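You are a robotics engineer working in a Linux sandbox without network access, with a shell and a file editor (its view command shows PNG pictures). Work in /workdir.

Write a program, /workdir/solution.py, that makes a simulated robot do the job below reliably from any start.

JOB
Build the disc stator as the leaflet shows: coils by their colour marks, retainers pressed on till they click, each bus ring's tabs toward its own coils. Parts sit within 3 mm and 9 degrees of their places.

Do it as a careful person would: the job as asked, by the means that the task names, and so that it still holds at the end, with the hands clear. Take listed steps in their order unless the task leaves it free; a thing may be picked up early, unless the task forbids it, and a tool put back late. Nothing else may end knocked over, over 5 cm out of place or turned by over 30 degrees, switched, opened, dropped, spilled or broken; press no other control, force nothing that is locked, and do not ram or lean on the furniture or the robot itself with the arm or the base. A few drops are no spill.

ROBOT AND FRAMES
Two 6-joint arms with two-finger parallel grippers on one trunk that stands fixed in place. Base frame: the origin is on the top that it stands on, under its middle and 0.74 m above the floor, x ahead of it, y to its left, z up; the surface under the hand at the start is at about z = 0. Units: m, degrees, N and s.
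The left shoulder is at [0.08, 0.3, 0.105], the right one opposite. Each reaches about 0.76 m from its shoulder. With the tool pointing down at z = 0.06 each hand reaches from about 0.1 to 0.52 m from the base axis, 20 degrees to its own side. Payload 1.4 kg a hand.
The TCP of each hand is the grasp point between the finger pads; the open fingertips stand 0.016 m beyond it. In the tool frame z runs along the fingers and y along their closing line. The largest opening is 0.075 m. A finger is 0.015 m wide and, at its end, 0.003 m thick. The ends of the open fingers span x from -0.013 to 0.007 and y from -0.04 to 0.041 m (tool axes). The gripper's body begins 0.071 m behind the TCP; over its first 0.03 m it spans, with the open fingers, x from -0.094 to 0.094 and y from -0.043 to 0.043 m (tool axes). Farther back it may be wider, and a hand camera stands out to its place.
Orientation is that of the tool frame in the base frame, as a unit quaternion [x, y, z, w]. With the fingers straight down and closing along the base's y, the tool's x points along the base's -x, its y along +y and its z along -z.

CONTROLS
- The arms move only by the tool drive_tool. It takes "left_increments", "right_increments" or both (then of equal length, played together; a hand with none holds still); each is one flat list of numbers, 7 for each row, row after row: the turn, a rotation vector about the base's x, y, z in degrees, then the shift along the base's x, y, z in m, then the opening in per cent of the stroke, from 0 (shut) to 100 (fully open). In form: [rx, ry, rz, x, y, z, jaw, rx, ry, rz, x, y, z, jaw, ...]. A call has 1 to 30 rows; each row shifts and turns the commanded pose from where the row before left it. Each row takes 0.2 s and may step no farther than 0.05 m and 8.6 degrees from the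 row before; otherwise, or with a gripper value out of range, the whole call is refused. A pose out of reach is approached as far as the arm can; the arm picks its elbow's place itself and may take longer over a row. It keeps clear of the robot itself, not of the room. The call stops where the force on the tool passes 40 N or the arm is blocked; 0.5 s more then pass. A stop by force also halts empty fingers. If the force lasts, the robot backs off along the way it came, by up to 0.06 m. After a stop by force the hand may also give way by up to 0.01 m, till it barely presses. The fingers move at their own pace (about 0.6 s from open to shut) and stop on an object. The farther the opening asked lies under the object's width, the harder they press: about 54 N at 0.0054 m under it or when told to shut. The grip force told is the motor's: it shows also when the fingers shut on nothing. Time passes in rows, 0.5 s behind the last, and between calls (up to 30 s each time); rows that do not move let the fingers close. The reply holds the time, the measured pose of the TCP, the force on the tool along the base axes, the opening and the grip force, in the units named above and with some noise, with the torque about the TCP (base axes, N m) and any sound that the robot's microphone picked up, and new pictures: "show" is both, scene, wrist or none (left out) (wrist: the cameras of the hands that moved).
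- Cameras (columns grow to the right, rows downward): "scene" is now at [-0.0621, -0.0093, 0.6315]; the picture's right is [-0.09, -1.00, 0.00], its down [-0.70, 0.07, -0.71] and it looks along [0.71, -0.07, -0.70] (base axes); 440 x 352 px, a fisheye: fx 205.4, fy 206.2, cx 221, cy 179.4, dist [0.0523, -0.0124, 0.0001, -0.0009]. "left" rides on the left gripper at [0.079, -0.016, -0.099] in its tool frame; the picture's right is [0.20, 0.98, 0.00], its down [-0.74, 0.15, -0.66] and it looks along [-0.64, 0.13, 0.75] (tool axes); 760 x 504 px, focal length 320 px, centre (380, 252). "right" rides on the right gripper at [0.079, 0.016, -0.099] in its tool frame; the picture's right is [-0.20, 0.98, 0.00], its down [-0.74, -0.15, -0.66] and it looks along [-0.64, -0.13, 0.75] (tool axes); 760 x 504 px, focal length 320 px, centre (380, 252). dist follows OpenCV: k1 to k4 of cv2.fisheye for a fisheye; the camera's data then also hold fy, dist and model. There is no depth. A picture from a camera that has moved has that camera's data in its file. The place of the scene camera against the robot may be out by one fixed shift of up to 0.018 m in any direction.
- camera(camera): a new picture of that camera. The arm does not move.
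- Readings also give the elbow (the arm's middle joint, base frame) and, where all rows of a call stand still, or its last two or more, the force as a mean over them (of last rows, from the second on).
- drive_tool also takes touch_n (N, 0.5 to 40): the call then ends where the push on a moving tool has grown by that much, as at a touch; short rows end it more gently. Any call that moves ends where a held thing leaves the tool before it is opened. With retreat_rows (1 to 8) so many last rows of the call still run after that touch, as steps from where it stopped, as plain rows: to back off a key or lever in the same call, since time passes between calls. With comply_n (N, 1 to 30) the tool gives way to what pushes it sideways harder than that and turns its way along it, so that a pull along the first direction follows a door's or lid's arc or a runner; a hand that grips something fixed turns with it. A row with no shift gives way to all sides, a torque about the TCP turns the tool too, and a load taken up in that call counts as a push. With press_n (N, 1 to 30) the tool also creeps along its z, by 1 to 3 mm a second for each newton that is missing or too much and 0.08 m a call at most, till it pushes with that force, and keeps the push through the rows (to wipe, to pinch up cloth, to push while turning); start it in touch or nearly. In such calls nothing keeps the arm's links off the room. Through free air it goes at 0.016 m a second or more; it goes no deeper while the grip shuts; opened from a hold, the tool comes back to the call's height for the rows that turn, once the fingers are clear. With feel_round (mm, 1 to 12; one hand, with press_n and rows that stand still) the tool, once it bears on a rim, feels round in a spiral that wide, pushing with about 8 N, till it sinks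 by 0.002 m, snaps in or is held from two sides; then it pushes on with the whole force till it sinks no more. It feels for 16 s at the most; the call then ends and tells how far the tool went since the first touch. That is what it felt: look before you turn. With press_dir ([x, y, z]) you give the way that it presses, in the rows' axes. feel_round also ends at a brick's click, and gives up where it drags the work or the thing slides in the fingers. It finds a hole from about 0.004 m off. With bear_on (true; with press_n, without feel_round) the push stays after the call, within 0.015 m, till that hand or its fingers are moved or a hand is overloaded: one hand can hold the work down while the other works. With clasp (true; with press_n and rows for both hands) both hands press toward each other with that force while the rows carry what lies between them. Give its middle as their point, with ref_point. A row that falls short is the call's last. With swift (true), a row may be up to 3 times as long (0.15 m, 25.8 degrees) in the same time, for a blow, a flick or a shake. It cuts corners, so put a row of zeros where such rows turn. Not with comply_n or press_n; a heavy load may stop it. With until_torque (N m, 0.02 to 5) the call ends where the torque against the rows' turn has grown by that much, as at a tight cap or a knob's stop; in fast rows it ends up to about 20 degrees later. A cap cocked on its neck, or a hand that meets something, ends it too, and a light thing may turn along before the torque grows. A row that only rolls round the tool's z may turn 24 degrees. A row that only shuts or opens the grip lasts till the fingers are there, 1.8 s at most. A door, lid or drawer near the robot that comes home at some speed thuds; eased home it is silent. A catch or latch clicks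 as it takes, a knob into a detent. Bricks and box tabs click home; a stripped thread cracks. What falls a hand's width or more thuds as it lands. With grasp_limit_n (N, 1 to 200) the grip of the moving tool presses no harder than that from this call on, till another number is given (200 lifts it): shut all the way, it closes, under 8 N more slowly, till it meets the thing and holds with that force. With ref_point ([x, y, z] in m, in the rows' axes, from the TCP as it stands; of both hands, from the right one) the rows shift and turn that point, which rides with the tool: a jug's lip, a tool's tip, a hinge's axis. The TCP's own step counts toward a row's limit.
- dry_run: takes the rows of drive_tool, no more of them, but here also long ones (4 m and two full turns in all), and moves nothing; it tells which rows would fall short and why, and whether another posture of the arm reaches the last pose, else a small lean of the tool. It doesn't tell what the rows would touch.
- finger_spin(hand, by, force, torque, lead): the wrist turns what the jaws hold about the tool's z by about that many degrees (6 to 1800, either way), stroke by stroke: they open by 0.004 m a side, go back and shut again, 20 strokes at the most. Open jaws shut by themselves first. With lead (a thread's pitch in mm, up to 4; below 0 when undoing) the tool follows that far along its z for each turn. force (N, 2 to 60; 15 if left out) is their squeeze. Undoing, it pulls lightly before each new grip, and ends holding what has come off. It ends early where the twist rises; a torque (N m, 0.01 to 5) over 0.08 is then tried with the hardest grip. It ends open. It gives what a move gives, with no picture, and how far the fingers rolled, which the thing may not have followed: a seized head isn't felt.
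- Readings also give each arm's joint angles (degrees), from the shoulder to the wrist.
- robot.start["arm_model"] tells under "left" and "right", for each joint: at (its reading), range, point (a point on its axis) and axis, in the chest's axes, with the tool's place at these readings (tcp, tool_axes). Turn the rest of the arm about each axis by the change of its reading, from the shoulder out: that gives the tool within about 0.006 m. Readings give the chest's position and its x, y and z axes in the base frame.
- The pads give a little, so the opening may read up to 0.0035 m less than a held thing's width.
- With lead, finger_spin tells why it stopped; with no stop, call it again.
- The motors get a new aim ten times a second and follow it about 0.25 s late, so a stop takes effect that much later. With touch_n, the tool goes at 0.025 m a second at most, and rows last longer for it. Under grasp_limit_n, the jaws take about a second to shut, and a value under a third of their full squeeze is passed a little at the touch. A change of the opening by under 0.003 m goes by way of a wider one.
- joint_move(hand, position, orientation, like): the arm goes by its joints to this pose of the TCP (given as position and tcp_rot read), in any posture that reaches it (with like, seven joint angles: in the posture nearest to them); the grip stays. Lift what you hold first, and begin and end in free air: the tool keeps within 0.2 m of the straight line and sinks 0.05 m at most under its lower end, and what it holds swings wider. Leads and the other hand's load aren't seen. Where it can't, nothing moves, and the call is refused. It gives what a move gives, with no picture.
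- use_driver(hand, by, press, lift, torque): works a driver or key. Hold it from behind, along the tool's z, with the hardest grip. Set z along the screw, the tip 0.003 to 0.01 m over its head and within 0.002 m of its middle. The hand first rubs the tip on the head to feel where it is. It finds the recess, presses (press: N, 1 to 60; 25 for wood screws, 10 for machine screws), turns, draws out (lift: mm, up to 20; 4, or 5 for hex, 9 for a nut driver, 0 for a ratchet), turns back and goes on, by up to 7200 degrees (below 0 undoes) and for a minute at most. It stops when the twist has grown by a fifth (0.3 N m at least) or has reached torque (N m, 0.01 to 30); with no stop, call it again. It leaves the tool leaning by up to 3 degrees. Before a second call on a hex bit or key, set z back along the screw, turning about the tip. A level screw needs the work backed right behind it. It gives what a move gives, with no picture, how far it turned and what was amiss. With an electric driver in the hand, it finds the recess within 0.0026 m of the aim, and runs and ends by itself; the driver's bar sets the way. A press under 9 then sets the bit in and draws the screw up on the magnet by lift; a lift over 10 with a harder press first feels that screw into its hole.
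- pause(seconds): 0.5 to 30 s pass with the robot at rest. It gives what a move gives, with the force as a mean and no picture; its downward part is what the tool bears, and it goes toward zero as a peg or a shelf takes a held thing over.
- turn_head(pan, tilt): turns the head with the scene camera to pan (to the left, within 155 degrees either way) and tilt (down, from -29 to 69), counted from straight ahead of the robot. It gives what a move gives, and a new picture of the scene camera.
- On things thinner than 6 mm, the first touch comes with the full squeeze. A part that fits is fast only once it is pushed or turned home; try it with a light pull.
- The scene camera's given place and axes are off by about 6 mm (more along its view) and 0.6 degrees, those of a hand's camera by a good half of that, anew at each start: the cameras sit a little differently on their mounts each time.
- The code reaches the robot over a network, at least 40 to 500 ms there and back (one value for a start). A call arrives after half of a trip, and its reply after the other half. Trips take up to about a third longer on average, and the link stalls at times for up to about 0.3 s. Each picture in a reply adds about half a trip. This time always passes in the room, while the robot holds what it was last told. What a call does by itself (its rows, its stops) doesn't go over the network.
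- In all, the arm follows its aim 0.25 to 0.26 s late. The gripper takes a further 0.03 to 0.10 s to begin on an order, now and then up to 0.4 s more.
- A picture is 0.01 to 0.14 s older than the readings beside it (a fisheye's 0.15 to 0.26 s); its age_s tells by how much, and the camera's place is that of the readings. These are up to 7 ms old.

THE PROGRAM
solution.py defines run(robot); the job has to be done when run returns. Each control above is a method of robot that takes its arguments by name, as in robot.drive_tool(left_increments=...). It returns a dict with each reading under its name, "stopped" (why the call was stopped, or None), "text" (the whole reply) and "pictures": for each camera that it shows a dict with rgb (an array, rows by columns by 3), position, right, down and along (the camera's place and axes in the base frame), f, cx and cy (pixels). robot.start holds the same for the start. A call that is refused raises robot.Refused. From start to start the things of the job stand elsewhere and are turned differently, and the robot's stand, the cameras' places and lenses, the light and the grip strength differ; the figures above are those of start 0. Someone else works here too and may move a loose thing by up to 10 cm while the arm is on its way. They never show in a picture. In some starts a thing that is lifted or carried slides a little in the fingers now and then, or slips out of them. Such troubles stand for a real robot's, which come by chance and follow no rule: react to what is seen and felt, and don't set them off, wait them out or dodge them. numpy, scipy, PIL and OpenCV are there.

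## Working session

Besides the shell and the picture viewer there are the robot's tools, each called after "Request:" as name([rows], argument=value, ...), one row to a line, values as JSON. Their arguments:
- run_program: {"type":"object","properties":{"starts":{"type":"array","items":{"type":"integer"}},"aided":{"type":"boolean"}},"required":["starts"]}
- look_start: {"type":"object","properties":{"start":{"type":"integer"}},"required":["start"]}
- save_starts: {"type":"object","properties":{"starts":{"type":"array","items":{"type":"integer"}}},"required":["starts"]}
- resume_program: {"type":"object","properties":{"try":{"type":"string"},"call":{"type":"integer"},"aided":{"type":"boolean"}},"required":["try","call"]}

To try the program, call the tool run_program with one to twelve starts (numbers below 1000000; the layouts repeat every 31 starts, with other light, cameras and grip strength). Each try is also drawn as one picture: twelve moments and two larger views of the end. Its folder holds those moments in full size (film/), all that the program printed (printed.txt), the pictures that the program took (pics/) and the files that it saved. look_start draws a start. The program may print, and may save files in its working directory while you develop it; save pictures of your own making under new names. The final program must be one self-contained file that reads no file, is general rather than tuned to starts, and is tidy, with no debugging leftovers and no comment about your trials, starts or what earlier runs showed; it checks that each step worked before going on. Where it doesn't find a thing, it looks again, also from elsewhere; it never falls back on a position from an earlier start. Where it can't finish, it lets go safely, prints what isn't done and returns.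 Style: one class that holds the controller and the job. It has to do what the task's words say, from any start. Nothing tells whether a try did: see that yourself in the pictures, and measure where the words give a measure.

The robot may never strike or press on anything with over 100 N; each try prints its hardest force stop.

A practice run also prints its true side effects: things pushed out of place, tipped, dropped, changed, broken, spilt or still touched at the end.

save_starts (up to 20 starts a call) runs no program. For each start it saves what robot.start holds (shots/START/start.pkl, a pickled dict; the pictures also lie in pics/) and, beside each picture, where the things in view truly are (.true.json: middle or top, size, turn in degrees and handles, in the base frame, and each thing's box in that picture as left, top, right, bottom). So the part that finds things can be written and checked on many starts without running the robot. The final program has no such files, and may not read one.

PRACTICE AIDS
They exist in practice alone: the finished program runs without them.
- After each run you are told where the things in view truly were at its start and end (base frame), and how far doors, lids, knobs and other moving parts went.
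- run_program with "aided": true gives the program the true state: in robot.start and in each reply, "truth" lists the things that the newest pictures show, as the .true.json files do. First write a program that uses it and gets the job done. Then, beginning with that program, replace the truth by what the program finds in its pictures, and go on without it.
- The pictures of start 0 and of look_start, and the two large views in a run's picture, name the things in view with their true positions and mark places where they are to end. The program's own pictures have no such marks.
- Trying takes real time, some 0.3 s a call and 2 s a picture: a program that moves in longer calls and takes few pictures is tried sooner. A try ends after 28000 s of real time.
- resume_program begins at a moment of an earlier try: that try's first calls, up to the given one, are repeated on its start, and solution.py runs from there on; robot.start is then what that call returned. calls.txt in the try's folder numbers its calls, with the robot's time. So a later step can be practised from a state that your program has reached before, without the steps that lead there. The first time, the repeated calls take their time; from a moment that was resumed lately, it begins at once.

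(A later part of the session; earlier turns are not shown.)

Request:
run_program(starts=[2,4,6,7,13,14,15,16], aided=true)

```text
start 2: the program ran to its end; ended at 1303 s after 839 calls; force stops 0; side effects: none; picture: runs/041_start2/film.png
truly, at the start (base frame, m): red coil middle [0.209, 0.225, 0.016], turned 170.0 degrees; yellow coil middle [0.176, 0.377, 0.016], turned 111.0 degrees; blue coil middle [0.446, 0.257, 0.016], turned -175.0 degrees; red coil middle [0.37, 0.395, 0.016], turned 55.0 degrees; yellow coil middle [0.42, 0.476, 0.016], turned 112.0 degrees; red bus ring middle [0.368, -0.269, 0.004], turned 150.0 degrees; yellow bus ring middle [0.286, -0.351, 0.004], turned 84.0 degrees; blue bus ring middle [0.13, -0.204, 0.004], turned 60.0 degrees; coil retainer middle [0.199, -0.105, 0.006], turned -12.0 degrees; coil retainer middle [0.19, -0.02, 0.006], turned 30.0 degrees; coil retainer middle [0.313, -0.062, 0.006], turned 171.0 degrees; coil retainer middle [0.224, -0.232, 0.006], turned -108.0 degrees; coil retainer middle [0.32, -0.119, 0.006], turned -33.0 degrees; coil retainer middle [0.375, -0.187, 0.006], turned 155.0 degrees; stator yoke middle [0.32, 0.08, 0.034], turned -90.0 degrees; leaflet middle [0.634, 0.094, 0.133], turned -83.0 degrees
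truly, at the end (base frame, m): red coil middle [0.32, 0.131, 0.026], turned 90.0 degrees; yellow coil middle [0.364, 0.055, 0.026], turned -30.0 degrees; blue coil middle [0.276, 0.055, 0.026], turned -150.0 degrees; blue coil middle [0.364, 0.105, 0.026], turned 30.0 degrees; red coil middle [0.32, 0.029, 0.026], turned -90.0 degrees; yellow coil middle [0.276, 0.106, 0.026], turned 150.0 degrees; red bus ring middle [0.32, 0.08, 0.041], turned -90.0 degrees; yellow bus ring middle [0.32, 0.08, 0.049], turned -30.0 degrees; blue bus ring middle [0.32, 0.08, 0.057], turned -151.0 degrees; coil retainer middle [0.364, 0.054, 0.04], turned 22.0 degrees; coil retainer middle [0.32, 0.131, 0.04], turned 122.0 degrees; coil retainer middle [0.276, 0.105, 0.04], turned 51.0 degrees; coil retainer middle [0.32, 0.029, 0.04], turned -104.0 degrees; coil retainer middle [0.276, 0.054, 0.04], turned -32.0 degrees; coil retainer middle [0.364, 0.105, 0.04], turned 80.0 degrees; stator yoke middle [0.32, 0.08, 0.034], turned -90.0 degrees
#725 Planning afresh for a retainer: it has shifted in the fingers.
#839 The stator is built.
#839 cpu 115 real 1237

start 4: the program ran to its end; ended at 1081 s after 742 calls; force stops 0; side effects: none; picture: runs/041_start4/film.png
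truly, at the start (base frame, m): red coil middle [0.312, 0.271, 0.016], turned -98.0 degrees; yellow coil middle [0.326, 0.358, 0.016], turned 45.0 degrees; blue coil middle [0.183, 0.565, 0.016], turned -128.0 degrees; blue coil middle [0.465, 0.27, 0.016], turned 9.0 degrees; red coil middle [0.445, 0.437, 0.016], turned -65.0 degrees; yellow coil middle [0.526, 0.404, 0.016], turned -103.0 degrees; red bus ring middle [0.356, -0.221, 0.004], turned 133.0 degrees; yellow bus ring middle [0.34, -0.345, 0.004], turned -22.0 degrees; blue bus ring middle [0.24, -0.258, 0.004], turned 145.0 degrees; coil retainer middle [0.151, 0.086, 0.006], turned -115.0 degrees; coil retainer middle [0.168, -0.072, 0.006], turned 144.0 degrees; coil retainer middle [0.402, -0.126, 0.006], turned -139.0 degrees; coil retainer middle [0.349, -0.144, 0.006], turned -175.0 degrees; coil retainer middle [0.469, 0.027, 0.006], turned -106.0 degrees; coil retainer middle [0.491, -0.172, 0.006], turned -170.0 degrees; stator yoke middle [0.32, 0.08, 0.034], turned -90.0 degrees
truly, at the end (base frame, m): red coil middle [0.321, 0.029, 0.026], turned -89.0 degrees; yellow coil middle [0.364, 0.054, 0.026], turned -30.0 degrees; blue coil middle [0.364, 0.105, 0.026], turned 30.0 degrees; blue coil middle [0.276, 0.054, 0.026], turned -150.0 degrees; red coil middle [0.321, 0.131, 0.026], turned 90.0 degrees; yellow coil middle [0.276, 0.105, 0.026], turned 150.0 degrees; red bus ring middle [0.32, 0.08, 0.041], turned 90.0 degrees; yellow bus ring middle [0.32, 0.08, 0.049], turned -30.0 degrees; blue bus ring middle [0.32, 0.08, 0.057], turned -150.0 degrees; coil retainer middle [0.32, 0.131, 0.04], turned 46.0 degrees; coil retainer middle [0.276, 0.106, 0.04], turned 142.0 degrees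; coil retainer middle [0.276, 0.055, 0.04], turned 161.0 degrees; coil retainer middle [0.32, 0.029, 0.04], turned -27.0 degrees; coil retainer middle [0.364, 0.106, 0.04], turned 24.0 degrees; coil retainer middle [0.364, 0.055, 0.04], turned -129.0 degrees; stator yoke middle [0.32, 0.08, 0.034], turned -90.0 degrees
#585 Planning afresh for a red bus ring: the arm was held up on its way.
#602 Planning afresh for a red bus ring: the fingers do not get around it.
#619 Planning afresh for a red bus ring: the fingers do not get around it.
#710 Planning afresh for a blue bus ring: it is no longer as it lay.
#717 Planning afresh for a blue bus ring: it is no longer as it lay.
#742 The stator is built.
#742 cpu 69 real 1006

start 6: the program ran to its end; ended at 1214 s after 808 calls; force stops 0; side effects: none; picture: runs/041_start6/film.png
truly, at the start (base frame, m): red coil middle [0.289, 0.229, 0.016], turned -42.0 degrees; yellow coil middle [0.194, 0.348, 0.016], turned 104.0 degrees; blue coil middle [0.347, 0.316, 0.016], turned -142.0 degrees; red coil middle [0.529, 0.35, 0.016], turned 92.0 degrees; yellow coil middle [0.366, 0.42, 0.016], turned -141.0 degrees; red bus ring middle [0.319, -0.209, 0.004], turned -126.0 degrees; yellow bus ring middle [0.251, -0.352, 0.004], turned 6.0 degrees; blue bus ring middle [0.096, -0.084, 0.004], turned -155.0 degrees; coil retainer middle [0.134, 0.004, 0.006], turned -104.0 degrees; coil retainer middle [0.171, -0.101, 0.006], turned -173.0 degrees; coil retainer middle [0.244, -0.047, 0.006], turned -72.0 degrees; coil retainer middle [0.306, -0.135, 0.006], turned -62.0 degrees; coil retainer middle [0.398, 0.031, 0.006], turned -67.0 degrees; coil retainer middle [0.306, -0.058, 0.006],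 turned 57.0 degrees; stator yoke middle [0.27, 0.08, 0.034], turned -90.0 degrees; leaflet middle [0.592, 0.008, 0.133], turned -93.0 degrees
truly, at the end (base frame, m): red coil middle [0.27, 0.131, 0.026], turned 91.0 degrees; yellow coil middle [0.315, 0.054, 0.026], turned -30.0 degrees; blue coil middle [0.314, 0.105, 0.026], turned 31.0 degrees; blue coil middle [0.226, 0.054, 0.026], turned -150.0 degrees; red coil middle [0.27, 0.029, 0.026], turned -89.0 degrees; yellow coil middle [0.226, 0.106, 0.026], turned 150.0 degrees; red bus ring middle [0.27, 0.08, 0.041], turned -90.0 degrees; yellow bus ring middle [0.27, 0.08, 0.049], turned -31.0 degrees; blue bus ring middle [0.27, 0.08, 0.057], turned -151.0 degrees; coil retainer middle [0.314, 0.055, 0.04], turned 141.0 degrees; coil retainer middle [0.226, 0.105, 0.04], turned -170.0 degrees; coil retainer middle [0.314, 0.106, 0.04], turned 79.0 degrees; coil retainer middle [0.226, 0.054, 0.04], turned 29.0 degrees; coil retainer middle [0.27, 0.131, 0.04], turned 171.0 degrees; coil retainer middle [0.27, 0.029, 0.04], turned -63.0 degrees; stator yoke middle [0.27, 0.08, 0.034], turned -90.0 degrees
#266 Planning afresh for a yellow coil: it slipped out of the fingers.
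#328 Planning afresh for a yellow coil: it slipped out of the fingers.
#335 Planning afresh for a yellow coil: it is no longer as it lay.
#377 Planning afresh for a blue coil: the arm was held up on its way.
#382 Planning afresh for a blue coil: it is no longer as it lay.
#665 Planning afresh for a red bus ring: the arm was held up on its way.
#684 Planning afresh for a red bus ring: it slipped out of the fingers.
#774 Planning afresh for a blue bus ring: it slipped out of the fingers.
#808 The stator is built.
#808 cpu 103 real 1163

start 7: the program ran to its end; ended at 1275 s after 854 calls; force stops 0; side effects: none; picture: runs/041_start7/film.png
truly, at the start (base frame, m): red coil middle [0.362, 0.365, 0.016], turned 157.0 degrees; yellow coil middle [0.197, 0.341, 0.016], turned -24.0 degrees; blue coil middle [0.229, 0.555, 0.016], turned -32.0 degrees; blue coil middle [0.455, 0.373, 0.016], turned -41.0 degrees; yellow coil middle [0.312, 0.448, 0.016], turned -98.0 degrees; red bus ring middle [0.401, -0.163, 0.004], turned -64.0 degrees; yellow bus ring middle [0.457, -0.3, 0.004], turned -162.0 degrees; blue bus ring middle [0.111, -0.173, 0.004], turned -58.0 degrees; coil retainer middle [0.22, 0.033, 0.006], turned 116.0 degrees; coil retainer middle [0.166, -0.088, 0.006], turned -97.0 degrees; coil retainer middle [0.441, 0.061, 0.006], turned 175.0 degrees; coil retainer middle [0.296, -0.013, 0.006], turned 147.0 degrees; coil retainer middle [0.348, 0.034, 0.006], turned -169.0 degrees; coil retainer middle [0.387, -0.079, 0.006], turned -122.0 degrees; stator yoke middle [0.32, 0.18, 0.034], turned -90.0 degrees; leaflet middle [0.641, 0.168, 0.133], turned -90.0 degrees
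truly, at the end (base frame, m): red coil middle [0.321, 0.231, 0.026], turned 90.0 degrees; yellow coil middle [0.276, 0.205, 0.026], turned 150.0 degrees; blue coil middle [0.364, 0.205, 0.026], turned 30.0 degrees; blue coil middle [0.276, 0.154, 0.026], turned -151.0 degrees; red coil middle [0.321, 0.129, 0.026], turned -90.0 degrees; yellow coil middle [0.365, 0.154, 0.026], turned -30.0 degrees; red bus ring middle [0.32, 0.18, 0.041], turned -90.0 degrees; yellow bus ring middle [0.32, 0.18, 0.049], turned -30.0 degrees; blue bus ring middle [0.32, 0.18, 0.057], turned 30.0 degrees; coil retainer middle [0.364, 0.206, 0.04], turned 67.0 degrees; coil retainer middle [0.276, 0.155, 0.04], turned 145.0 degrees; coil retainer middle [0.32, 0.129, 0.04], turned 13.0 degrees; coil retainer middle [0.32, 0.231, 0.04], turned -31.0 degrees; coil retainer middle [0.276, 0.206, 0.04], turned -106.0 degrees; coil retainer middle [0.364, 0.155, 0.04], turned 148.0 degrees; stator yoke middle [0.32, 0.18, 0.034], turned -90.0 degrees
#854 The stator is built.
#854 cpu 122 real 1235

start 13: the program ran to its end; ended at 2633 s after 1783 calls; force stops 0; side effects: coil retainer on the floor; picture: runs/041_start13/film.png
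truly, at the start (base frame, m): red coil middle [0.359, 0.441, 0.016], turned 136.0 degrees; yellow coil middle [0.139, 0.447, 0.016], turned 30.0 degrees; blue coil middle [0.374, 0.669, 0.016], turned -99.0 degrees; blue coil middle [0.473, 0.46, 0.016], turned 151.0 degrees; red coil middle [0.303, 0.532, 0.016], turned 176.0 degrees; yellow coil middle [0.562, 0.652, 0.016], turned -89.0 degrees; red bus ring middle [0.424, -0.06, 0.004], turned -139.0 degrees; yellow bus ring middle [0.479, -0.194, 0.004], turned 42.0 degrees; blue bus ring middle [0.276, -0.047, 0.004], turned 117.0 degrees; coil retainer middle [0.256, 0.154, 0.006], turned -117.0 degrees; coil retainer middle [0.272, 0.082, 0.006], turned 143.0 degrees; coil retainer middle [0.362, 0.101, 0.006], turned -160.0 degrees; coil retainer middle [0.339, 0.051, 0.006], turned 79.0 degrees; coil retainer middle [0.425, 0.126, 0.006], turned -151.0 degrees; coil retainer middle [0.443, 0.069, 0.006], turned -154.0 degrees; stator yoke middle [0.32, 0.28, 0.034], turned -90.0 degrees
truly, at the end (base frame, m): red coil middle [0.321, 0.331, 0.026], turned 90.0 degrees; yellow coil middle [0.365, 0.255, 0.026], turned -30.0 degrees; blue coil middle [0.277, 0.254, 0.026], turned -150.0 degrees; blue coil middle [0.364, 0.305, 0.026], turned 30.0 degrees; red coil middle [0.321, 0.23, 0.026], turned -90.0 degrees; yellow coil middle [0.276, 0.305, 0.026], turned 150.0 degrees; red bus ring middle [0.136, -0.211, 0.004], turned 153.0 degrees; yellow bus ring middle [0.181, -0.279, 0.004], turned -68.0 degrees; blue bus ring middle [0.276, -0.047, 0.004], turned 117.0 degrees; coil retainer middle [0.32, 0.331, 0.04], turned 56.0 degrees; coil retainer middle [0.364, 0.255, 0.04], turned 175.0 degrees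; coil retainer middle [0.276, 0.306, 0.04], turned 142.0 degrees; coil retainer middle [0.276, 0.255, 0.04], turned -31.0 degrees; coil retainer middle [0.32, 0.229, 0.04], turned -138.0 degrees; stator yoke middle [0.32, 0.28, 0.034], turned -90.0 degrees
ning afresh for a red coil: the fingers do not get around it.
#303 Planning afresh for a red coil: the fingers do not get around it.
#802 Planning afresh for a retainer: it is no longer as it lay.
#873 Planning afresh for a retainer: it is no longer as it lay.
#965 Planning afresh for a retainer: there is no room for the fingers.
#969 Planning afresh for a retainer: it is no longer as it lay.
#975 Planning afresh for a retainer: it is no longer as it lay.
#995 Planning afresh for a retainer: it is no longer as it lay.
#1009 Planning afresh for a retainer: it is no longer as it lay.
#1015 Planning afresh for a retainer: it is no longer as it lay.
#1028 Planning afresh for a retainer: it is no longer as it lay.
#1040 Planning afresh for a retainer: there is no room for the fingers.
#1048 Planning afresh for a retainer: it is no longer as it lay.
#1225 Planning afresh for a retainer: it is no longer as it lay.
#1230 Planning afresh for a retainer: it is no longer as it lay.
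#1411 Planning afresh for a retainer: it is no longer as it lay.
#1425 Planning afresh for a retainer: it is no longer as it lay.
#1431 Planning afresh for a retainer: it is no longer as it lay.
#1437 Planning afresh for a retainer: it is no longer as it lay.
#1443 Planning afresh for a retainer: it is no longer as it lay.
#1463 Planning afresh for a retainer: it is no longer as it lay.
#1477 Planning afresh for a retainer: it is no longer as it lay.
#1497 Planning afresh for a retainer: no hand gets at it where it lies.
#1504 Planning afresh for a retainer: it is no longer as it lay.
#1521 Planning afresh for a retainer: it is no longer as it lay.
#1535 Planning afresh for a retainer: it is no longer as it lay.
#1541 Planning afresh for a retainer: it is no longer as it lay.
#1547 Planning afresh for a retainer: it is no longer as it lay.
#1553 Planning afresh for a retainer: it is no longer as it lay.
#1567 Planning afresh for a retainer: it is no longer as it lay.
#1581 Planning afresh for a retainer: it is no longer as it lay.
#1598 Planning afresh for a retainer: it is no longer as it lay.
#1618 Planning afresh for a retainer: it is no longer as it lay.
#1626 Planning afresh for a retainer: it is no longer as it lay.
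#1637 Planning afresh for a retainer: there is no room for the fingers.
#1644 Planning afresh for a retainer: it is no longer as it lay.
#1782 Stopped: no retainer is found.
#1783 Not fitted: retainer, red bus ring, yellow bus ring, blue bus ring.
#1783 cpu 346 real 2495

start 14: the program ran to its end; ended at 1136 s after 711 calls; force stops 0; side effects: none; picture: runs/041_start14/film.png
truly, at the start (base frame, m): red coil middle [0.298, 0.229, 0.016], turned -46.0 degrees; yellow coil middle [0.522, 0.117, 0.016], turned -11.0 degrees; blue coil middle [0.188, 0.266, 0.016], turned 33.0 degrees; blue coil middle [0.442, 0.254, 0.016], turned 105.0 degrees; red coil middle [0.42, 0.315, 0.016], turned 79.0 degrees; yellow coil middle [0.33, 0.442, 0.016], turned -110.0 degrees; red bus ring middle [0.433, -0.249, 0.004], turned 158.0 degrees; yellow bus ring middle [0.442, -0.332, 0.004], turned 20.0 degrees; blue bus ring middle [0.337, -0.215, 0.004], turned -120.0 degrees; coil retainer middle [0.162, 0.006, 0.006], turned -64.0 degrees; coil retainer middle [0.262, -0.133, 0.006], turned 169.0 degrees; coil retainer middle [0.353, -0.047, 0.006], turned -15.0 degrees; coil retainer middle [0.408, -0.128, 0.006], turned 35.0 degrees; coil retainer middle [0.419, -0.066, 0.006], turned 59.0 degrees; coil retainer middle [0.483, -0.124, 0.006], turned -107.0 degrees; stator yoke middle [0.32, 0.08, 0.034], turned -90.0 degrees
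truly, at the end (base frame, m): red coil middle [0.32, 0.029, 0.026], turned -90.0 degrees; yellow coil middle [0.364, 0.055, 0.026], turned -30.0 degrees; blue coil middle [0.365, 0.106, 0.026], turned 30.0 degrees; blue coil middle [0.276, 0.054, 0.026], turned -150.0 degrees; red coil middle [0.321, 0.131, 0.026], turned 90.0 degrees; yellow coil middle [0.276, 0.105, 0.026], turned 150.0 degrees; red bus ring middle [0.32, 0.08, 0.041], turned -90.0 degrees; yellow bus ring middle [0.32, 0.08, 0.049], turned -30.0 degrees; blue bus ring middle [0.32, 0.08, 0.057], turned -150.0 degrees; coil retainer middle [0.32, 0.131, 0.04], turned -95.0 degrees; coil retainer middle [0.364, 0.106, 0.04], turned -75.0 degrees; coil retainer middle [0.276, 0.106, 0.04], turned 92.0 degrees; coil retainer middle [0.276, 0.055, 0.04], turned -37.0 degrees; coil retainer middle [0.32, 0.029, 0.04], turned 107.0 degrees; coil retainer middle [0.364, 0.055, 0.04], turned -49.0 degrees; stator yoke middle [0.32, 0.08, 0.034], turned -90.0 degrees
#652 Planning afresh for a yellow bus ring: it slipped out of the fingers.
#711 The stator is built.
#711 cpu 66 real 1021

start 15: the program ran to its end; ended at 1016 s after 688 calls; force stops 0; side effects: none; picture: runs/041_start15/film.png
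truly, at the start (base frame, m): red coil middle [0.227, 0.252, 0.016], turned -57.0 degrees; yellow coil middle [0.371, 0.328, 0.016], turned -112.0 degrees; blue coil middle [0.47, 0.169, 0.016], turned 120.0 degrees; red coil middle [0.415, 0.253, 0.016], turned 149.0 degrees; yellow coil middle [0.328, 0.41, 0.016], turned 65.0 degrees; red bus ring middle [0.409, -0.234, 0.004], turned 58.0 degrees; yellow bus ring middle [0.346, -0.353, 0.004], turned 175.0 degrees; blue bus ring middle [0.152, -0.212, 0.004], turned 112.0 degrees; coil retainer middle [0.197, -0.091, 0.006], turned -8.0 degrees; coil retainer middle [0.221, -0.151, 0.006], turned -70.0 degrees; coil retainer middle [0.248, -0.087, 0.006], turned -174.0 degrees; coil retainer middle [0.461, -0.023, 0.006], turned 169.0 degrees; coil retainer middle [0.42, -0.141, 0.006], turned -70.0 degrees; coil retainer middle [0.505, -0.188, 0.006], turned 8.0 degrees; stator yoke middle [0.32, 0.08, 0.034], turned -90.0 degrees; leaflet middle [0.647, 0.2, 0.133], turned -84.0 degrees
truly, at the end (base frame, m): red coil middle [0.32, 0.131, 0.026], turned 90.0 degrees; yellow coil middle [0.365, 0.055, 0.026], turned -30.0 degrees; blue coil middle [0.365, 0.106, 0.026], turned 31.0 degrees; blue coil middle [0.276, 0.054, 0.026], turned -150.0 degrees; red coil middle [0.32, 0.029, 0.026], turned -90.0 degrees; yellow coil middle [0.276, 0.106, 0.026], turned 150.0 degrees; red bus ring middle [0.32, 0.08, 0.041], turned -90.0 degrees; yellow bus ring middle [0.32, 0.08, 0.049], turned 150.0 degrees; blue bus ring middle [0.32, 0.08, 0.057], turned -150.0 degrees; coil retainer middle [0.32, 0.131, 0.04], turned -100.0 degrees; coil retainer middle [0.276, 0.054, 0.04], turned 16.0 degrees; coil retainer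 middle [0.276, 0.105, 0.04], turned 110.0 degrees; coil retainer middle [0.32, 0.029, 0.04], turned -179.0 degrees; coil retainer middle [0.364, 0.054, 0.04], turned -25.0 degrees; coil retainer middle [0.364, 0.105, 0.04], turned -64.0 degrees; stator yoke middle [0.32, 0.08, 0.034], turned -90.0 degrees
#688 The stator is built.
#688 cpu 69 real 913

start 16: the program ran to its end; ended at 1021 s after 730 calls; force stops 0; side effects: none; picture: runs/041_start16/film.png
truly, at the start (base frame, m): red coil middle [0.301, 0.41, 0.016], turned 167.0 degrees; yellow coil middle [0.367, 0.483, 0.016], turned -26.0 degrees; blue coil middle [0.27, 0.529, 0.016], turned -159.0 degrees; blue coil middle [0.383, 0.399, 0.016], turned 102.0 degrees; red coil middle [0.454, 0.359, 0.016], turned 180.0 degrees; yellow coil middle [0.46, 0.52, 0.016], turned -124.0 degrees; red bus ring middle [0.425, -0.225, 0.004], turned 20.0 degrees; yellow bus ring middle [0.458, -0.327, 0.004], turned -57.0 degrees; blue bus ring middle [0.295, -0.171, 0.004], turned 26.0 degrees; coil retainer middle [0.116, 0.061, 0.006], turned 7.0 degrees; coil retainer middle [0.168, -0.008, 0.006], turned -5.0 degrees; coil retainer middle [0.316, 0.034, 0.006], turned -35.0 degrees; coil retainer middle [0.224, 0.003, 0.006], turned 3.0 degrees; coil retainer middle [0.386, -0.038, 0.006], turned 171.0 degrees; stator yoke middle [0.32, 0.18, 0.034], turned -90.0 degrees; leaflet middle [0.627, 0.131, 0.133], turned -97.0 degrees
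truly, at the end (base frame, m): red coil middle [0.321, 0.231, 0.026], turned 90.0 degrees; yellow coil middle [0.276, 0.206, 0.026], turned 150.0 degrees; blue coil middle [0.276, 0.154, 0.026], turned -150.0 degrees; blue coil middle [0.364, 0.205, 0.026], turned 30.0 degrees; red coil middle [0.32, 0.129, 0.026], turned -90.0 degrees; yellow coil middle [0.364, 0.155, 0.026], turned -30.0 degrees; red bus ring middle [0.32, 0.18, 0.041], turned -90.0 degrees; yellow bus ring middle [0.32, 0.18, 0.049], turned -30.0 degrees; blue bus ring middle [0.32, 0.18, 0.057], turned -150.0 degrees; coil retainer middle [0.32, 0.231, 0.04], turned 125.0 degrees; coil retainer middle [0.276, 0.206, 0.04], turned 20.0 degrees; coil retainer middle [0.32, 0.129, 0.04], turned -35.0 degrees; coil retainer middle [0.276, 0.155, 0.04], turned -58.0 degrees; coil retainer middle [0.364, 0.155, 0.04], turned 81.0 degrees; coil retainer middle [0.364, 0.206, 0.04], turned -68.0 degrees; stator yoke middle [0.32, 0.18, 0.034], turned -90.0 degrees
#311 Planning afresh for a blue coil: it slipped out of the fingers.
#354 Planning afresh for a blue coil: it slipped out of the fingers.
#730 The stator is built.
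#730 cpu 64 real 938
```

```bash
cd /workdir; grep -v " DRY \|  look \|^ *#[0-9]* look\|^    [a-z]* *[a-z]* *[a-z]*\[" runs/041_start13/dbg.txt | awk '/^ *#7[6-9][0-9] /{f=1} f' | cut -c1-235 | head -75
```

```text
  #760 refind [330.4  51.2   9.3  -2.6   1.6] tool [330.6  53.6  23.2  87.1 178.7] cpu 0.2
  #763 held [ 0.31 -1.06  0.55 -0.05 -0.13  0.01] 1.00 69 w 0.0266 
#763 insert left seat [ 25.6  44.3  40.2 -30.    0. ] held [ -0.3   2.1  12.6  90.  179.8]
  #765 held [ 0.06 -0.01  0.16 -0.27 -0.21 -0.  ] 0.99 68 w 0.0266 
     #765 yoke [310.1 282.4   0.2  90.7   0.1] 0.91 466/0.95 150 ERR [ 0.15 -3.12 23.29 -0.44 -0.51  0.12]  cpu 0.1
  #767 held [-0.04  0.    0.03 -0.18 -0.1  -0.  ] 0.99 68 w 0.0266 
     #767 yoke [309.2 282.1   0.4  90.7   0.2] 0.84 371/0.96 147 ERR [ 0.94  0.56  7.85 -0.16 -0.37  0.78]  cpu 0.1
  #769 held [-0.01  0.03  0.07 -0.13 -0.09  0.  ] 0.97 67 w 0.0266 
     #769 yoke [309.3 281.1   0.4  90.4   0.2] 0.89 401/0.98 152 ERR [ 0.81  0.03 10.42 -0.04  0.07  0.13]  cpu 0.1
  #771 held [ 0.   -0.   -0.   -0.03 -0.02  0.  ] 0.99 67 w 0.0266 
     #771 yoke [308.9 281.1   0.5  90.4   0.2] 0.89 402/0.97 150 ERR [ 0.4  -0.9   9.26 -0.02  0.06 -0.07]  cpu 0.1
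  #773 held [-0.    0.02  0.03 -0.04 -0.06 -0.  ] 1.00 69 w 0.0266 
     #773 yoke [309.2 281.2   0.5  90.5   0.2] 0.90 399/0.99 153 ERR [-0.18  0.22  9.32 -0.01 -0.01 -0.13]  cpu 0.1
  #774 {'touch_n': 6} F [-0.8, 0.9, 0.9] z 0.0514 w 0.0266 heard: snap | stopped in row 7 (left hand): TOUCH
  #777 CHECK -0.15 1.00 105 [ 0.07  0.05 -0.15  0.09  0.44  0.09] clicked
  #777 press home
    #780 {'touch_n': 8} F [-1.8, 0.8, 1.5] z 0.0631 w 0.0 stopped in row 8 (left hand): TOUCH
  #783 CHECK -0.20 0.99 103 [ 0.05  0.03 -0.2  -0.01  0.59  0.13] clicked
Fitted a retainer.
survey
leaflet [509.3 173.1   0.   -4.8   0. ] 
  #788 notice cpu 1.4 -unknown thing[150.2 927.9  16.    0.    0. ] +unknown thing[ 63.8 961.5  16.    0.    0. ]
  #792 notice cpu 0.0 -unknown thing[ 308.3 -371.9   16.     0.     0. ]
  #796 notice cpu 2.9 +retainer[267.  343.4  27.9  23.8  79.7]
#800 t=1147.2 choose left retainer [267.  343.4  27.9  23.8  79.7] pitch 42 w 0.028 cost 31.3 cpu 0.3
    #802 notice cpu 1.2 -retainer[267.  343.4  27.9  23.8  79.7]
Planning afresh for a retainer: it is no longer as it lay.
  #805 notice cpu 2.4
survey
leaflet [500.6 172.6   0.   -6.6   0. ] 
  #810 notice cpu 1.1 -unknown thing[ 63.8 961.5  16.    0.    0. ] +unknown thing[116.2 934.8  16.    0.    0. ]
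  #819 notice cpu 0.0 -unknown thing[116.2 934.8  16.    0.    0. ]
  #828 notice cpu 1.0 +unknown thing[113.7 934.2  16.    0.    0. ]
  #849 notice cpu 0.9 +unknown thing[521.3 -47.5  16.    0.    0. ]
  #861 notice cpu 1.3 +retainer[282.2 188.4  60.6  -3.1  64. ]
#871 t=1235.8 choose left retainer [282.2 188.4  60.6  -3.1  64. ] pitch 43 w 0.028 cost 8.0 cpu 2.1
    #873 notice cpu 1.0 -retainer[282.2 188.4  60.6  -3.1  64. ]
Planning afresh for a retainer: it is no longer as it lay.
survey
leaflet [505.7 176.1   0.   -6.1   0. ] 
  #881 notice cpu 0.0 -unknown thing[113.7 934.2  16.    0.    0. ]
  #885 notice cpu 0.2 -unknown thing[521.3 -47.5  16.    0.    0. ]
  #889 notice cpu 2.6
  #892 notice cpu 2.6
  #895 notice cpu 1.3 +retainer[127.1 899.7  35.2   1.4  31.6]
#900 t=1281.6 choose left retainer [421.  126.4   5.7   0.3   0.3] pitch 0 w 0.028 cost 0.8 cpu 0.9
  #903 refind [418.6 126.8   7.8   0.5   1. ] tool [420.5 127.4  58.5  90.4 179.8] cpu 0.1
  #906 refind [417.2 127.1   8.3   0.8   0.9] tool [417.3 129.4  23.1  90.4 178.6] cpu 0.2
  #909 held [ 0.18 -1.09  0.66 -0.1  -0.24  0.01] 0.96 68 w 0.0269 
#909 insert left seat [-25.6  44.3  40.2  30.    0. ] held [ -0.2   2.1  14.8  89.5 179.7]
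  #911 held [-0.01 -0.03  0.19 -0.45 -0.14  0.  ] 0.94 67 w 0.0269 
     #911 yoke [310.1 281.2   0.1  90.7   0.2] 0.85 421/0.96 152 ERR [-1.07 -1.47 19.58 -0.67 -0.21 -0.18]  cpu 0.1
  #913 held [ 0.04  0.05  0.04 -0.14 -0.12 -0.  ] 0.86 61 w 0.0269 
     #913 yoke [309.6 281.2   0.4  90.6   0.2] 0.83 384/0.97 150 ERR [-0.17 -0.89  9.94 -0.19 -0.38  0.28]  cpu 0.1
  #915 held [-0.06 -0.03 -0.02 -0.09 -0.05  0.  ] 0.94 67 w 0.0269 
     #915 yoke [309.3 281.4   0.4  90.6   0.2] 0.84 386/0.97 151 ERR [ 0.38 -0.17  9.88  0.02 -0.07  0.09]  cpu 0.1
  #916 {'touch_n': 6} F [-0.5, -0.8, 1.7] z 0.0569 w 0.0269 heard: snap | stopped in row 7 (left hand): TOUCH
  #919 CHECK -0.05 0.90 95 [ 0.12  0.07 -0.05  0.14  0.44  0.01] clicked
  #919 press home
    #922 {'touch_n': 8} F [-1.0, -0.4, 1.7] z 0.0658 w 0.0002 stopped in row 8 (left hand): TOUCH
  #925 CHECK -0.43 0.83 87 [-0.01  0.09 -0.43  0.03  0.74  0.07] clicked
Fitted a retainer.
#930 t=1320.2 choose left retainer [437.1  68.9   8.   -0.8   1.2] pitch 1 w 0.028 cost 0.8 cpu 0.6
  #932 refind [440.2  69.4   9.8  -0.6   1.2] tool [436.   69.4  60.7  89.4 179.9] cpu 0.2
  #935 refind [438.1  69.    8.8  -0.5   1. ] tool [441.8  71.1  28.4  89.1 178.7] cpu 0.2
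  #937 refind [437.2  68.3   9.4  -0.1   1.4] tool [437.1  71.4  20.9  89.5 179.1] cpu 0.1
  #939 refind [437.5  68.6   9.8   0.1   1.7] tool [436.   70.3  21.7  89.8 178.6] cpu 0.2
  #942 held [ 0.23  0.11  0.01 -0.11 -0.07  0.  ] 0.97 68 w 0.0267 
#942 insert left seat [-51.2   0.   40.2 -75.    0. ] held [ -0.2   1.3  12.2  89.9 179.6]
  #944 held [ 0.01  0.03  0.07 -0.12 -0.03 -0.  ] 1.00 69 w 0.0267 
     #944 yoke [310.2 282.    1.1  90.7   0.3] 0.71 338/1.00 61 ERR [-1.88 -1.69 20.62 -0.23 -0.14 -0.06]  cpu 0.1
  #946 held [-0.03  0.04  0.06 -0.04  0.08 -0.  ] 0.97 68 w 0.0267 
     #946 yoke [309.8 283.2   1.   90.9   0.1] 0.73 330/1.00 49 ERR [ 0.27 -0.43  9.55  0.1   0.13  0.36]  cpu 0.1
  #947 {'touch_n': 6} F [-0.3, -0.4, 1.8] z 0.0536 w 0.0267 stopped in row 7 (left hand): TOUCH
  #948 held [ 0.01  0.01  0.01 -0.01 -0.02  0.  ] 0.99 69 w 0.0267 
```

```bash
cd /workdir; grep -n "PUSH\|CORNERED" -A0 runs/041_start13/dbg.txt | cut -c1-200; grep -n "retainer" runs/041_start13/dbg.txt | grep -v DRY | awk -F: '$1<520' | cut -c1-200 | head -50; grep -n "heard" runs/041_start13/dbg.txt | grep -v "heard: snap" | cut -c1-200
```

```text
46:PUSH red coil [204.1 195.7  11.6   3.8   0. ] -> [152.  233.3   0.  -36.    0. ] r 0.11364797996337533
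--
60:PUSH yellow bus ring [ 230.1 -259.7    4.   -66.1    0. ] -> [ 171.6 -272.5    0.    13.8    0. ] r 0.11480419910520291
--
73:PUSH red bus ring [ 162.1 -158.5    4.   -25.3    0. ] -> [ 126.3 -207.4    0.    54.4    0. ] r 0.1137625285303417
--
96:PUSH retainer [120.7 135.1   5.9  10.5   0. ] -> [ 98.3 196.9   0.  -69.7   0. ] r 0.11007742209939314
--
101:CORNERED 
19:    #45 notice cpu 0.9 +red bus ring[423.8 -61.1   6.9  41.6   1.2] +blue bus ring[269.9 -39.7  15.1 119.    0.4] +retainer[249.5 153.7   7.7   0.1   1.1] +retainer[267.6  81.5   6.3  -0.2   1.1] +
29:    retainer[249.5 153.7   7.7   0.1   1.1] 
30:    retainer[267.6  81.5   6.3  -0.2   1.1] 
31:    retainer[359.5 101.1   5.9   2.7   1.1] 
32:    retainer[333.9  52.3   9.5  -2.4   0.5] 
33:    retainer[426.7 125.6   3.    0.8   1.2] 
34:    retainer[438.   71.9  10.2   4.8   0.7] 
85:    #160 notice cpu 1.0 -retainer[ 211.9 -387.   -14.    30.2    0.2]
96:PUSH retainer [120.7 135.1   5.9  10.5   0. ] -> [ 98.3 196.9   0.  -69.7   0. ] r 0.11007742209939314
100:    #193 notice cpu 0.2 +retainer[ 97.3 193.8  15.1  -6.5   0.6]
110:    retainer[437.7  70.3   8.   -1.6   1.7] r 442 
111:    retainer[340.   50.2   8.3   3.2   1.1] r 375 
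112:    retainer[252.1 155.6   6.7   8.1   1.1] r 240 
114:    retainer[425.3 126.9   7.    1.2   1.5] r 404 
115:    retainer[ 97.3 193.8  15.1  -6.5   0.6] r 113
338:    retainer[338.2  50.2   8.7   3.2   2.2] 
339:    retainer[441.4  72.   10.5  -2.    2.1] 
340:    retainer[ 96.5 194.7   6.4  -4.5   0.5] 
341:    retainer[249.4 155.3   7.9   7.6   1.2] 
342:    retainer[425.4 127.3   7.6  -1.    0.6]
343:#457 look [310.7 282.5   0.5  90.7   0.3] 0 retainer
345:#460 look [310.7 282.5   0.5  90.7   0.3] 80 retainer
347:#463 look [310.7 282.5   0.5  90.7   0.3] -80 retainer
348:#466 look [289.9 492.9   0.   40.    0. ] 0 retainer
349:#469 look [ 289.9 -492.7    0.   -40.     0. ] 0 retainer
351:#473 look [360.1 300.1   0.    0.    0. ] 0 retainer
352:#477 look [ 360.1 -299.9    0.     0.     0. ] 0 retainer
354:#481 look [137.7 589.9   0.   75.    0. ] 0 retainer
355:#485 look [ 137.7 -589.7    0.   -75.     0. ] 0 retainer
356:#489 look [289.9 107.3   0.  -40.    0. ] 0 retainer
357:#493 look [ 289.9 -107.1    0.    40.     0. ] 0 retainer
358:#497 look [112.2   4.7   0.  -80.    0. ] 0 retainer
359:#501 look [112.2  -4.5   0.   80.    0. ] 0 retainer
360:#504 look [404.8 589.4   0.   40.    0. ] 0 retainer
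361:#507 look [ 404.8 -589.2    0.   -40.     0. ] 0 retainer
362:#511 look [510.1 300.1   0.    0.    0. ] 0 retainer
363:#515 look [ 510.1 -299.9    0.     0.     0. ] 0 retainer
365:#519 look [176.6 734.8   0.   75.    0. ] 0 retainer
366:#523 look [ 176.6 -734.6    0.   -75.     0. ] 0 retainer
367:#527 look [404.8  10.8   0.  -40.    0. ] 0 retainer
368:#531 look [404.8 -10.6   0.   40.    0. ] 0 retainer
370:#535 look [ 138.2 -143.1    0.   -80.     0. ] 0 retainer
371:#538 look [138.2 143.3   0.   80.    0. ] 0 retainer
372:#542 look [190.3 409.4   0.   40.    0. ] 0 retainer
373:#545 look [ 190.3 -409.2    0.   -40.     0. ] 0 retainer
374:#549 look [230.1 300.1   0.    0.    0. ] 0 retainer
375:#553 look [ 230.1 -299.9    0.     0.     0. ] 0 retainer
376:#557 look [104.1 464.3   0.   75.    0. ] 0 retainer
377:#561 look [ 104.1 -464.1    0.   -75.     0. ] 0 retainer
378:#565 look [190.3 190.8   0.  -40.    0. ] 0 retainer
84:  #157 {} F [-0.1, 0.1, 0.4] z 0.0009 w 0.0399 heard: thud
```

```bash
cd /workdir; sed -n '73,90p' runs/041_start13/dbg.txt | cut -c1-260; python3 dev/show.py 041_start13 0 $(grep -o "^ *#[0-9]* \(held\|refind\|notice\)" runs/041_start13/dbg.txt | tr -dc '0-9\n' | awk '$1>=145 && $1<=160' | uniq | tail -4)
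```

```text
PUSH red bus ring [ 162.1 -158.5    4.   -25.3    0. ] -> [ 126.3 -207.4    0.    54.4    0. ] r 0.1137625285303417
  #132 refind [ 163.7 -163.9    7.3  -25.3    0.7] tool [ 165.6 -153.8   65.7 -126.   157.8] cpu 0.2
  #134 {'touch_n': 4} F [-1.1, -0.3, -0.2] z 0.0318 w 0.0001 stopped in row 26 (right hand): TOUCH
  #135 {'press_n': 3, 'press_dir': [0, 0, -1]} F [1.5, 1.9, 4.2] z 0.0319 w 0.0001 
    #138 notice cpu 0.3 +red bus ring[ 128.2 -212.1   10.   154.2    1.2]
#140 DRY s body; short by 0.012 m and 0.0 degrees; no clear posture reaches the last pose from here; it does with the tool turned by [-12.0, 8.0, 5.0] degrees about the base axes)
  #146 refind [260.1  87.8   6.4  -1.1   1.2] tool [265.8  81.7  61.7 149.8 179.6] cpu 0.3
  #149 refind [260.5  88.7   6.3  -0.2   0.7] tool [259.6  88.7  22.  148.6 178.7] cpu 0.3
  #152 held [ 0.13 -0.32 -0.21 -0.08  0.09  0.05] 0.99 76 w 0.0269 
#152 set down
  #154 held [ 0.1  -0.01 -0.14  0.06  0.    0.12] 0.90 69 w 0.0269 
  #157 {} F [-0.1, 0.1, 0.4] z 0.0009 w 0.0399 heard: thud
    #160 notice cpu 1.0 -retainer[ 211.9 -387.   -14.    30.2    0.2]
#162 DRY ft hand would fall short: row 19, 20, 21 (row 19: the arm would meet the robot's body; short by 0.006 m and 0.0 degrees; another posture of the arm reaches the last pose)
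#163 DRY s body; short by 0.004 m and 0.0 degrees; no clear posture reaches the last pose from here; it does with the tool turned by [-13.0, 5.0, 5.0] degrees about the base axes)
#164 DRY left hand would fall short: row 18, 19 (row 18: the arm would meet the robot's body; short by 0.011 m and 0.0 degrees; another posture of the arm reaches the last pose)
  #169 refind [355.5 102.7   8.5   0.5   1. ] tool [347.9 105.8  61.5  91.3 179.7] cpu 0.2
  #172 refind [353.6 102.2   8.4   0.6   1.5] tool [355.7 104.3  23.7  90.2 179. ] cpu 0.2
149 [('blue bus ring', 0.99, 66), ('retainer', 0.95, 100), ('retainer', 0.97, 71), ('retainer', 0.97, 73), ('retainer', 0.97, 104)]
152 [('retainer', 0.99, 76)]
154 [('retainer', 0.9, 69), ('yellow bus ring', 0.99, 74)]
160 [('yellow bus ring', 0.88, 69)]
```

View /workdir/view/a.png

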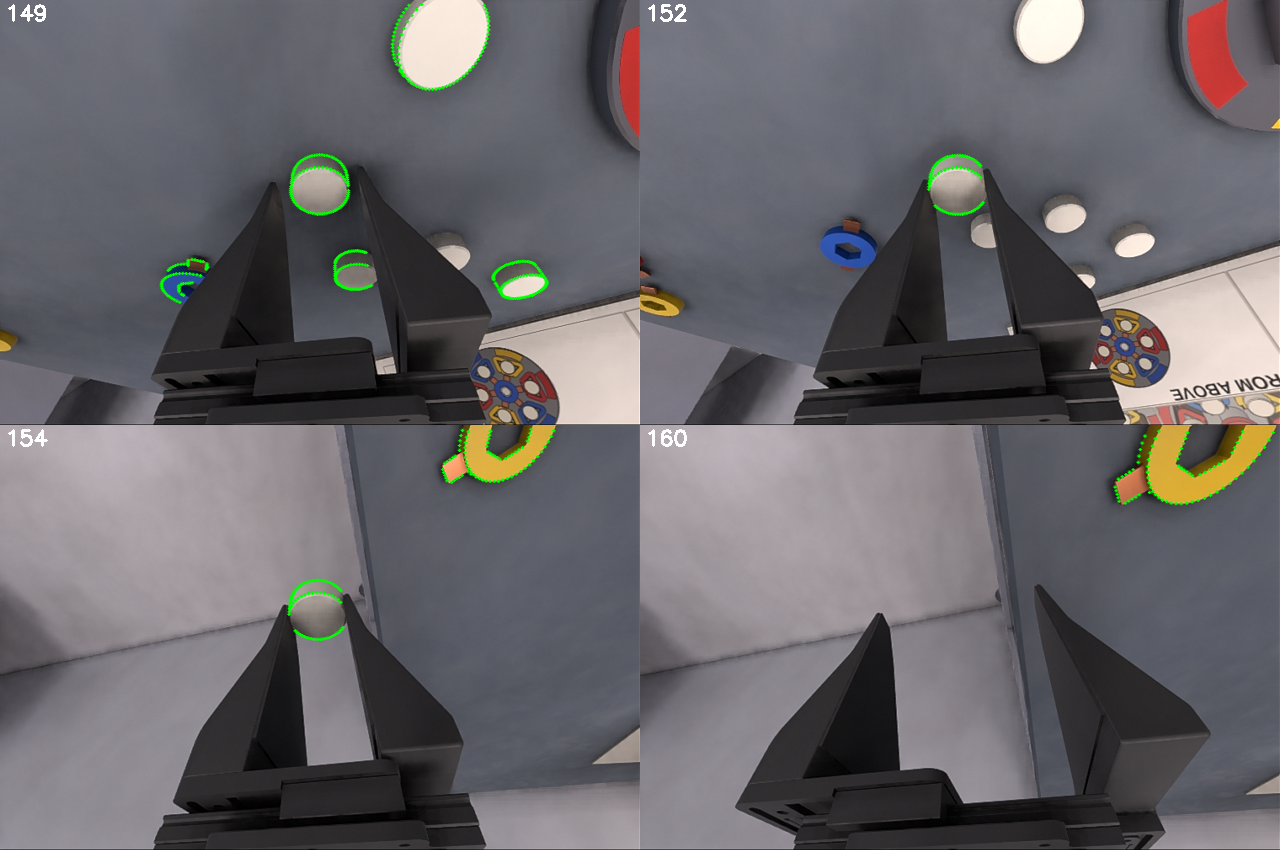

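```bash
cd /workdir; ls; wc -l src/*.py; cp dev/final_v7.py solution.py; grep -n "def " src/d_job.py
```

```text
dev
pics
runs
shots
solution.py
src
src_v1
src_v2
src_v3
src_v4
src_v5
src_v6
src_v7
src_v8a
start0
view
   331 src/a_geometry.py
   287 src/b_vision.py
   212 src/c_arm.py
  1587 src/core.py
   757 src/d_job.py
    86 src/debug.py
     6 src/exp_a.py
    26 src/exp_b.py
    44 src/exp_c.py
    60 src/exp_d.py
    29 src/exp_e.py
    34 src/exp_f.py
    20 src/exp_g.py
    32 src/exp_h.py
    46 src/exp_i.py
    17 src/exp_j.py
  3574 total
8:    def __init__(self, robot):
30:    def build(self):
44:    def prepare(self):
60:    def fit_next(self):
74:    def advance(self, shape):
92:    def free(self, shape):
95:    def spare(self, shape):
100:    def read(self, reply):
109:    def drive(self, arm, postures, **options):
121:    def move(self, arm, *goals, pace=0.01, **options):
131:    def approach(self, arm, goal):
136:    def travel(self, arm, goal):
141:    def cross(self, arm, goal):
156:    def is_clear(self, arm, *goals):
166:    def get_ready(self, arm):
174:    def park(self, arm):
179:    def set_jaws(self, arm, opening):
185:    def calibrate_camera(self, arm):
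201:    def find_yoke(self, scene):
211:    def calibrate_arm(self, arm, guess):
230:    def adjust(self, arm, sights, guess):
237:        def misfit(scaled):
248:    def snap(self, arm):
254:    def scene_view(self, pan=10):
260:    def in_hand(self, arm):
265:    def known(self, without=None):
270:    def obstacles(self, near, without=None):
276:    def on_table(self, shape, pose):
280:    def grounded(self, shape, pose):
284:    def seek_yoke(self, view, others, span, tilt):
289:    def track_yoke(self, arm, view):
301:    def track_held(self, arm, view):
321:    def viewpoint(self, arm, target, turn=0, back=0, pitch=0, lean=0):
330:    def look_at(self, target, turn=0, sought=None):
341:    def notice(self, arm, view, sought=None):
359:    def review(self, arm, view, part):
377:    def discover(self, arm, view, shapes, anywhere, keep_off):
397:    def record(self, shape, pose, view=None):
403:    def forget(self, part):
406:    def survey(self):
418:    def find(self, shape):
420:        def lacking():
439:    def seat_strain(self, arm, shape, target, tool, lenient=False):
447:    def choose_seat(self, arm, shape, tool, width, lenient=False):
456:    def seat_cost(self, arm, shape, tool, width):
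464:    def best_hold(self, arm, shape, pose, bound, part=None):
488:    def choose_part(self, shape):
505:    def choose_drag(self, shape):
528:    def is_bare(self, place, shape, margin):
532:    def bare_places(self, shape):
536:    def choose_spot(self, arm):
565:    def refind(self, arm, shape, pose):
578:    def fetch(self, shape):
589:    def drag(self, arm, part, above, start, end):
605:    def pick(self, arm, part, hold):
636:    def release(self, arm, play, lift):
641:    def let_go(self, arm):
646:    def set_down(self, arm):
667:    def misplacement(self, arm, target):
676:    def line_up(self, arm, target, height):
690:    def press(self, arm, depth, force):
694:    def insert(self, arm, seat, target):
723:    def press_home(self, arm, seat):
737:    def inspect(self, arm, seat):
742:    def height_on(self, arm, view, seat):
750:    def fill(self, seat):
756:def run(robot):
```

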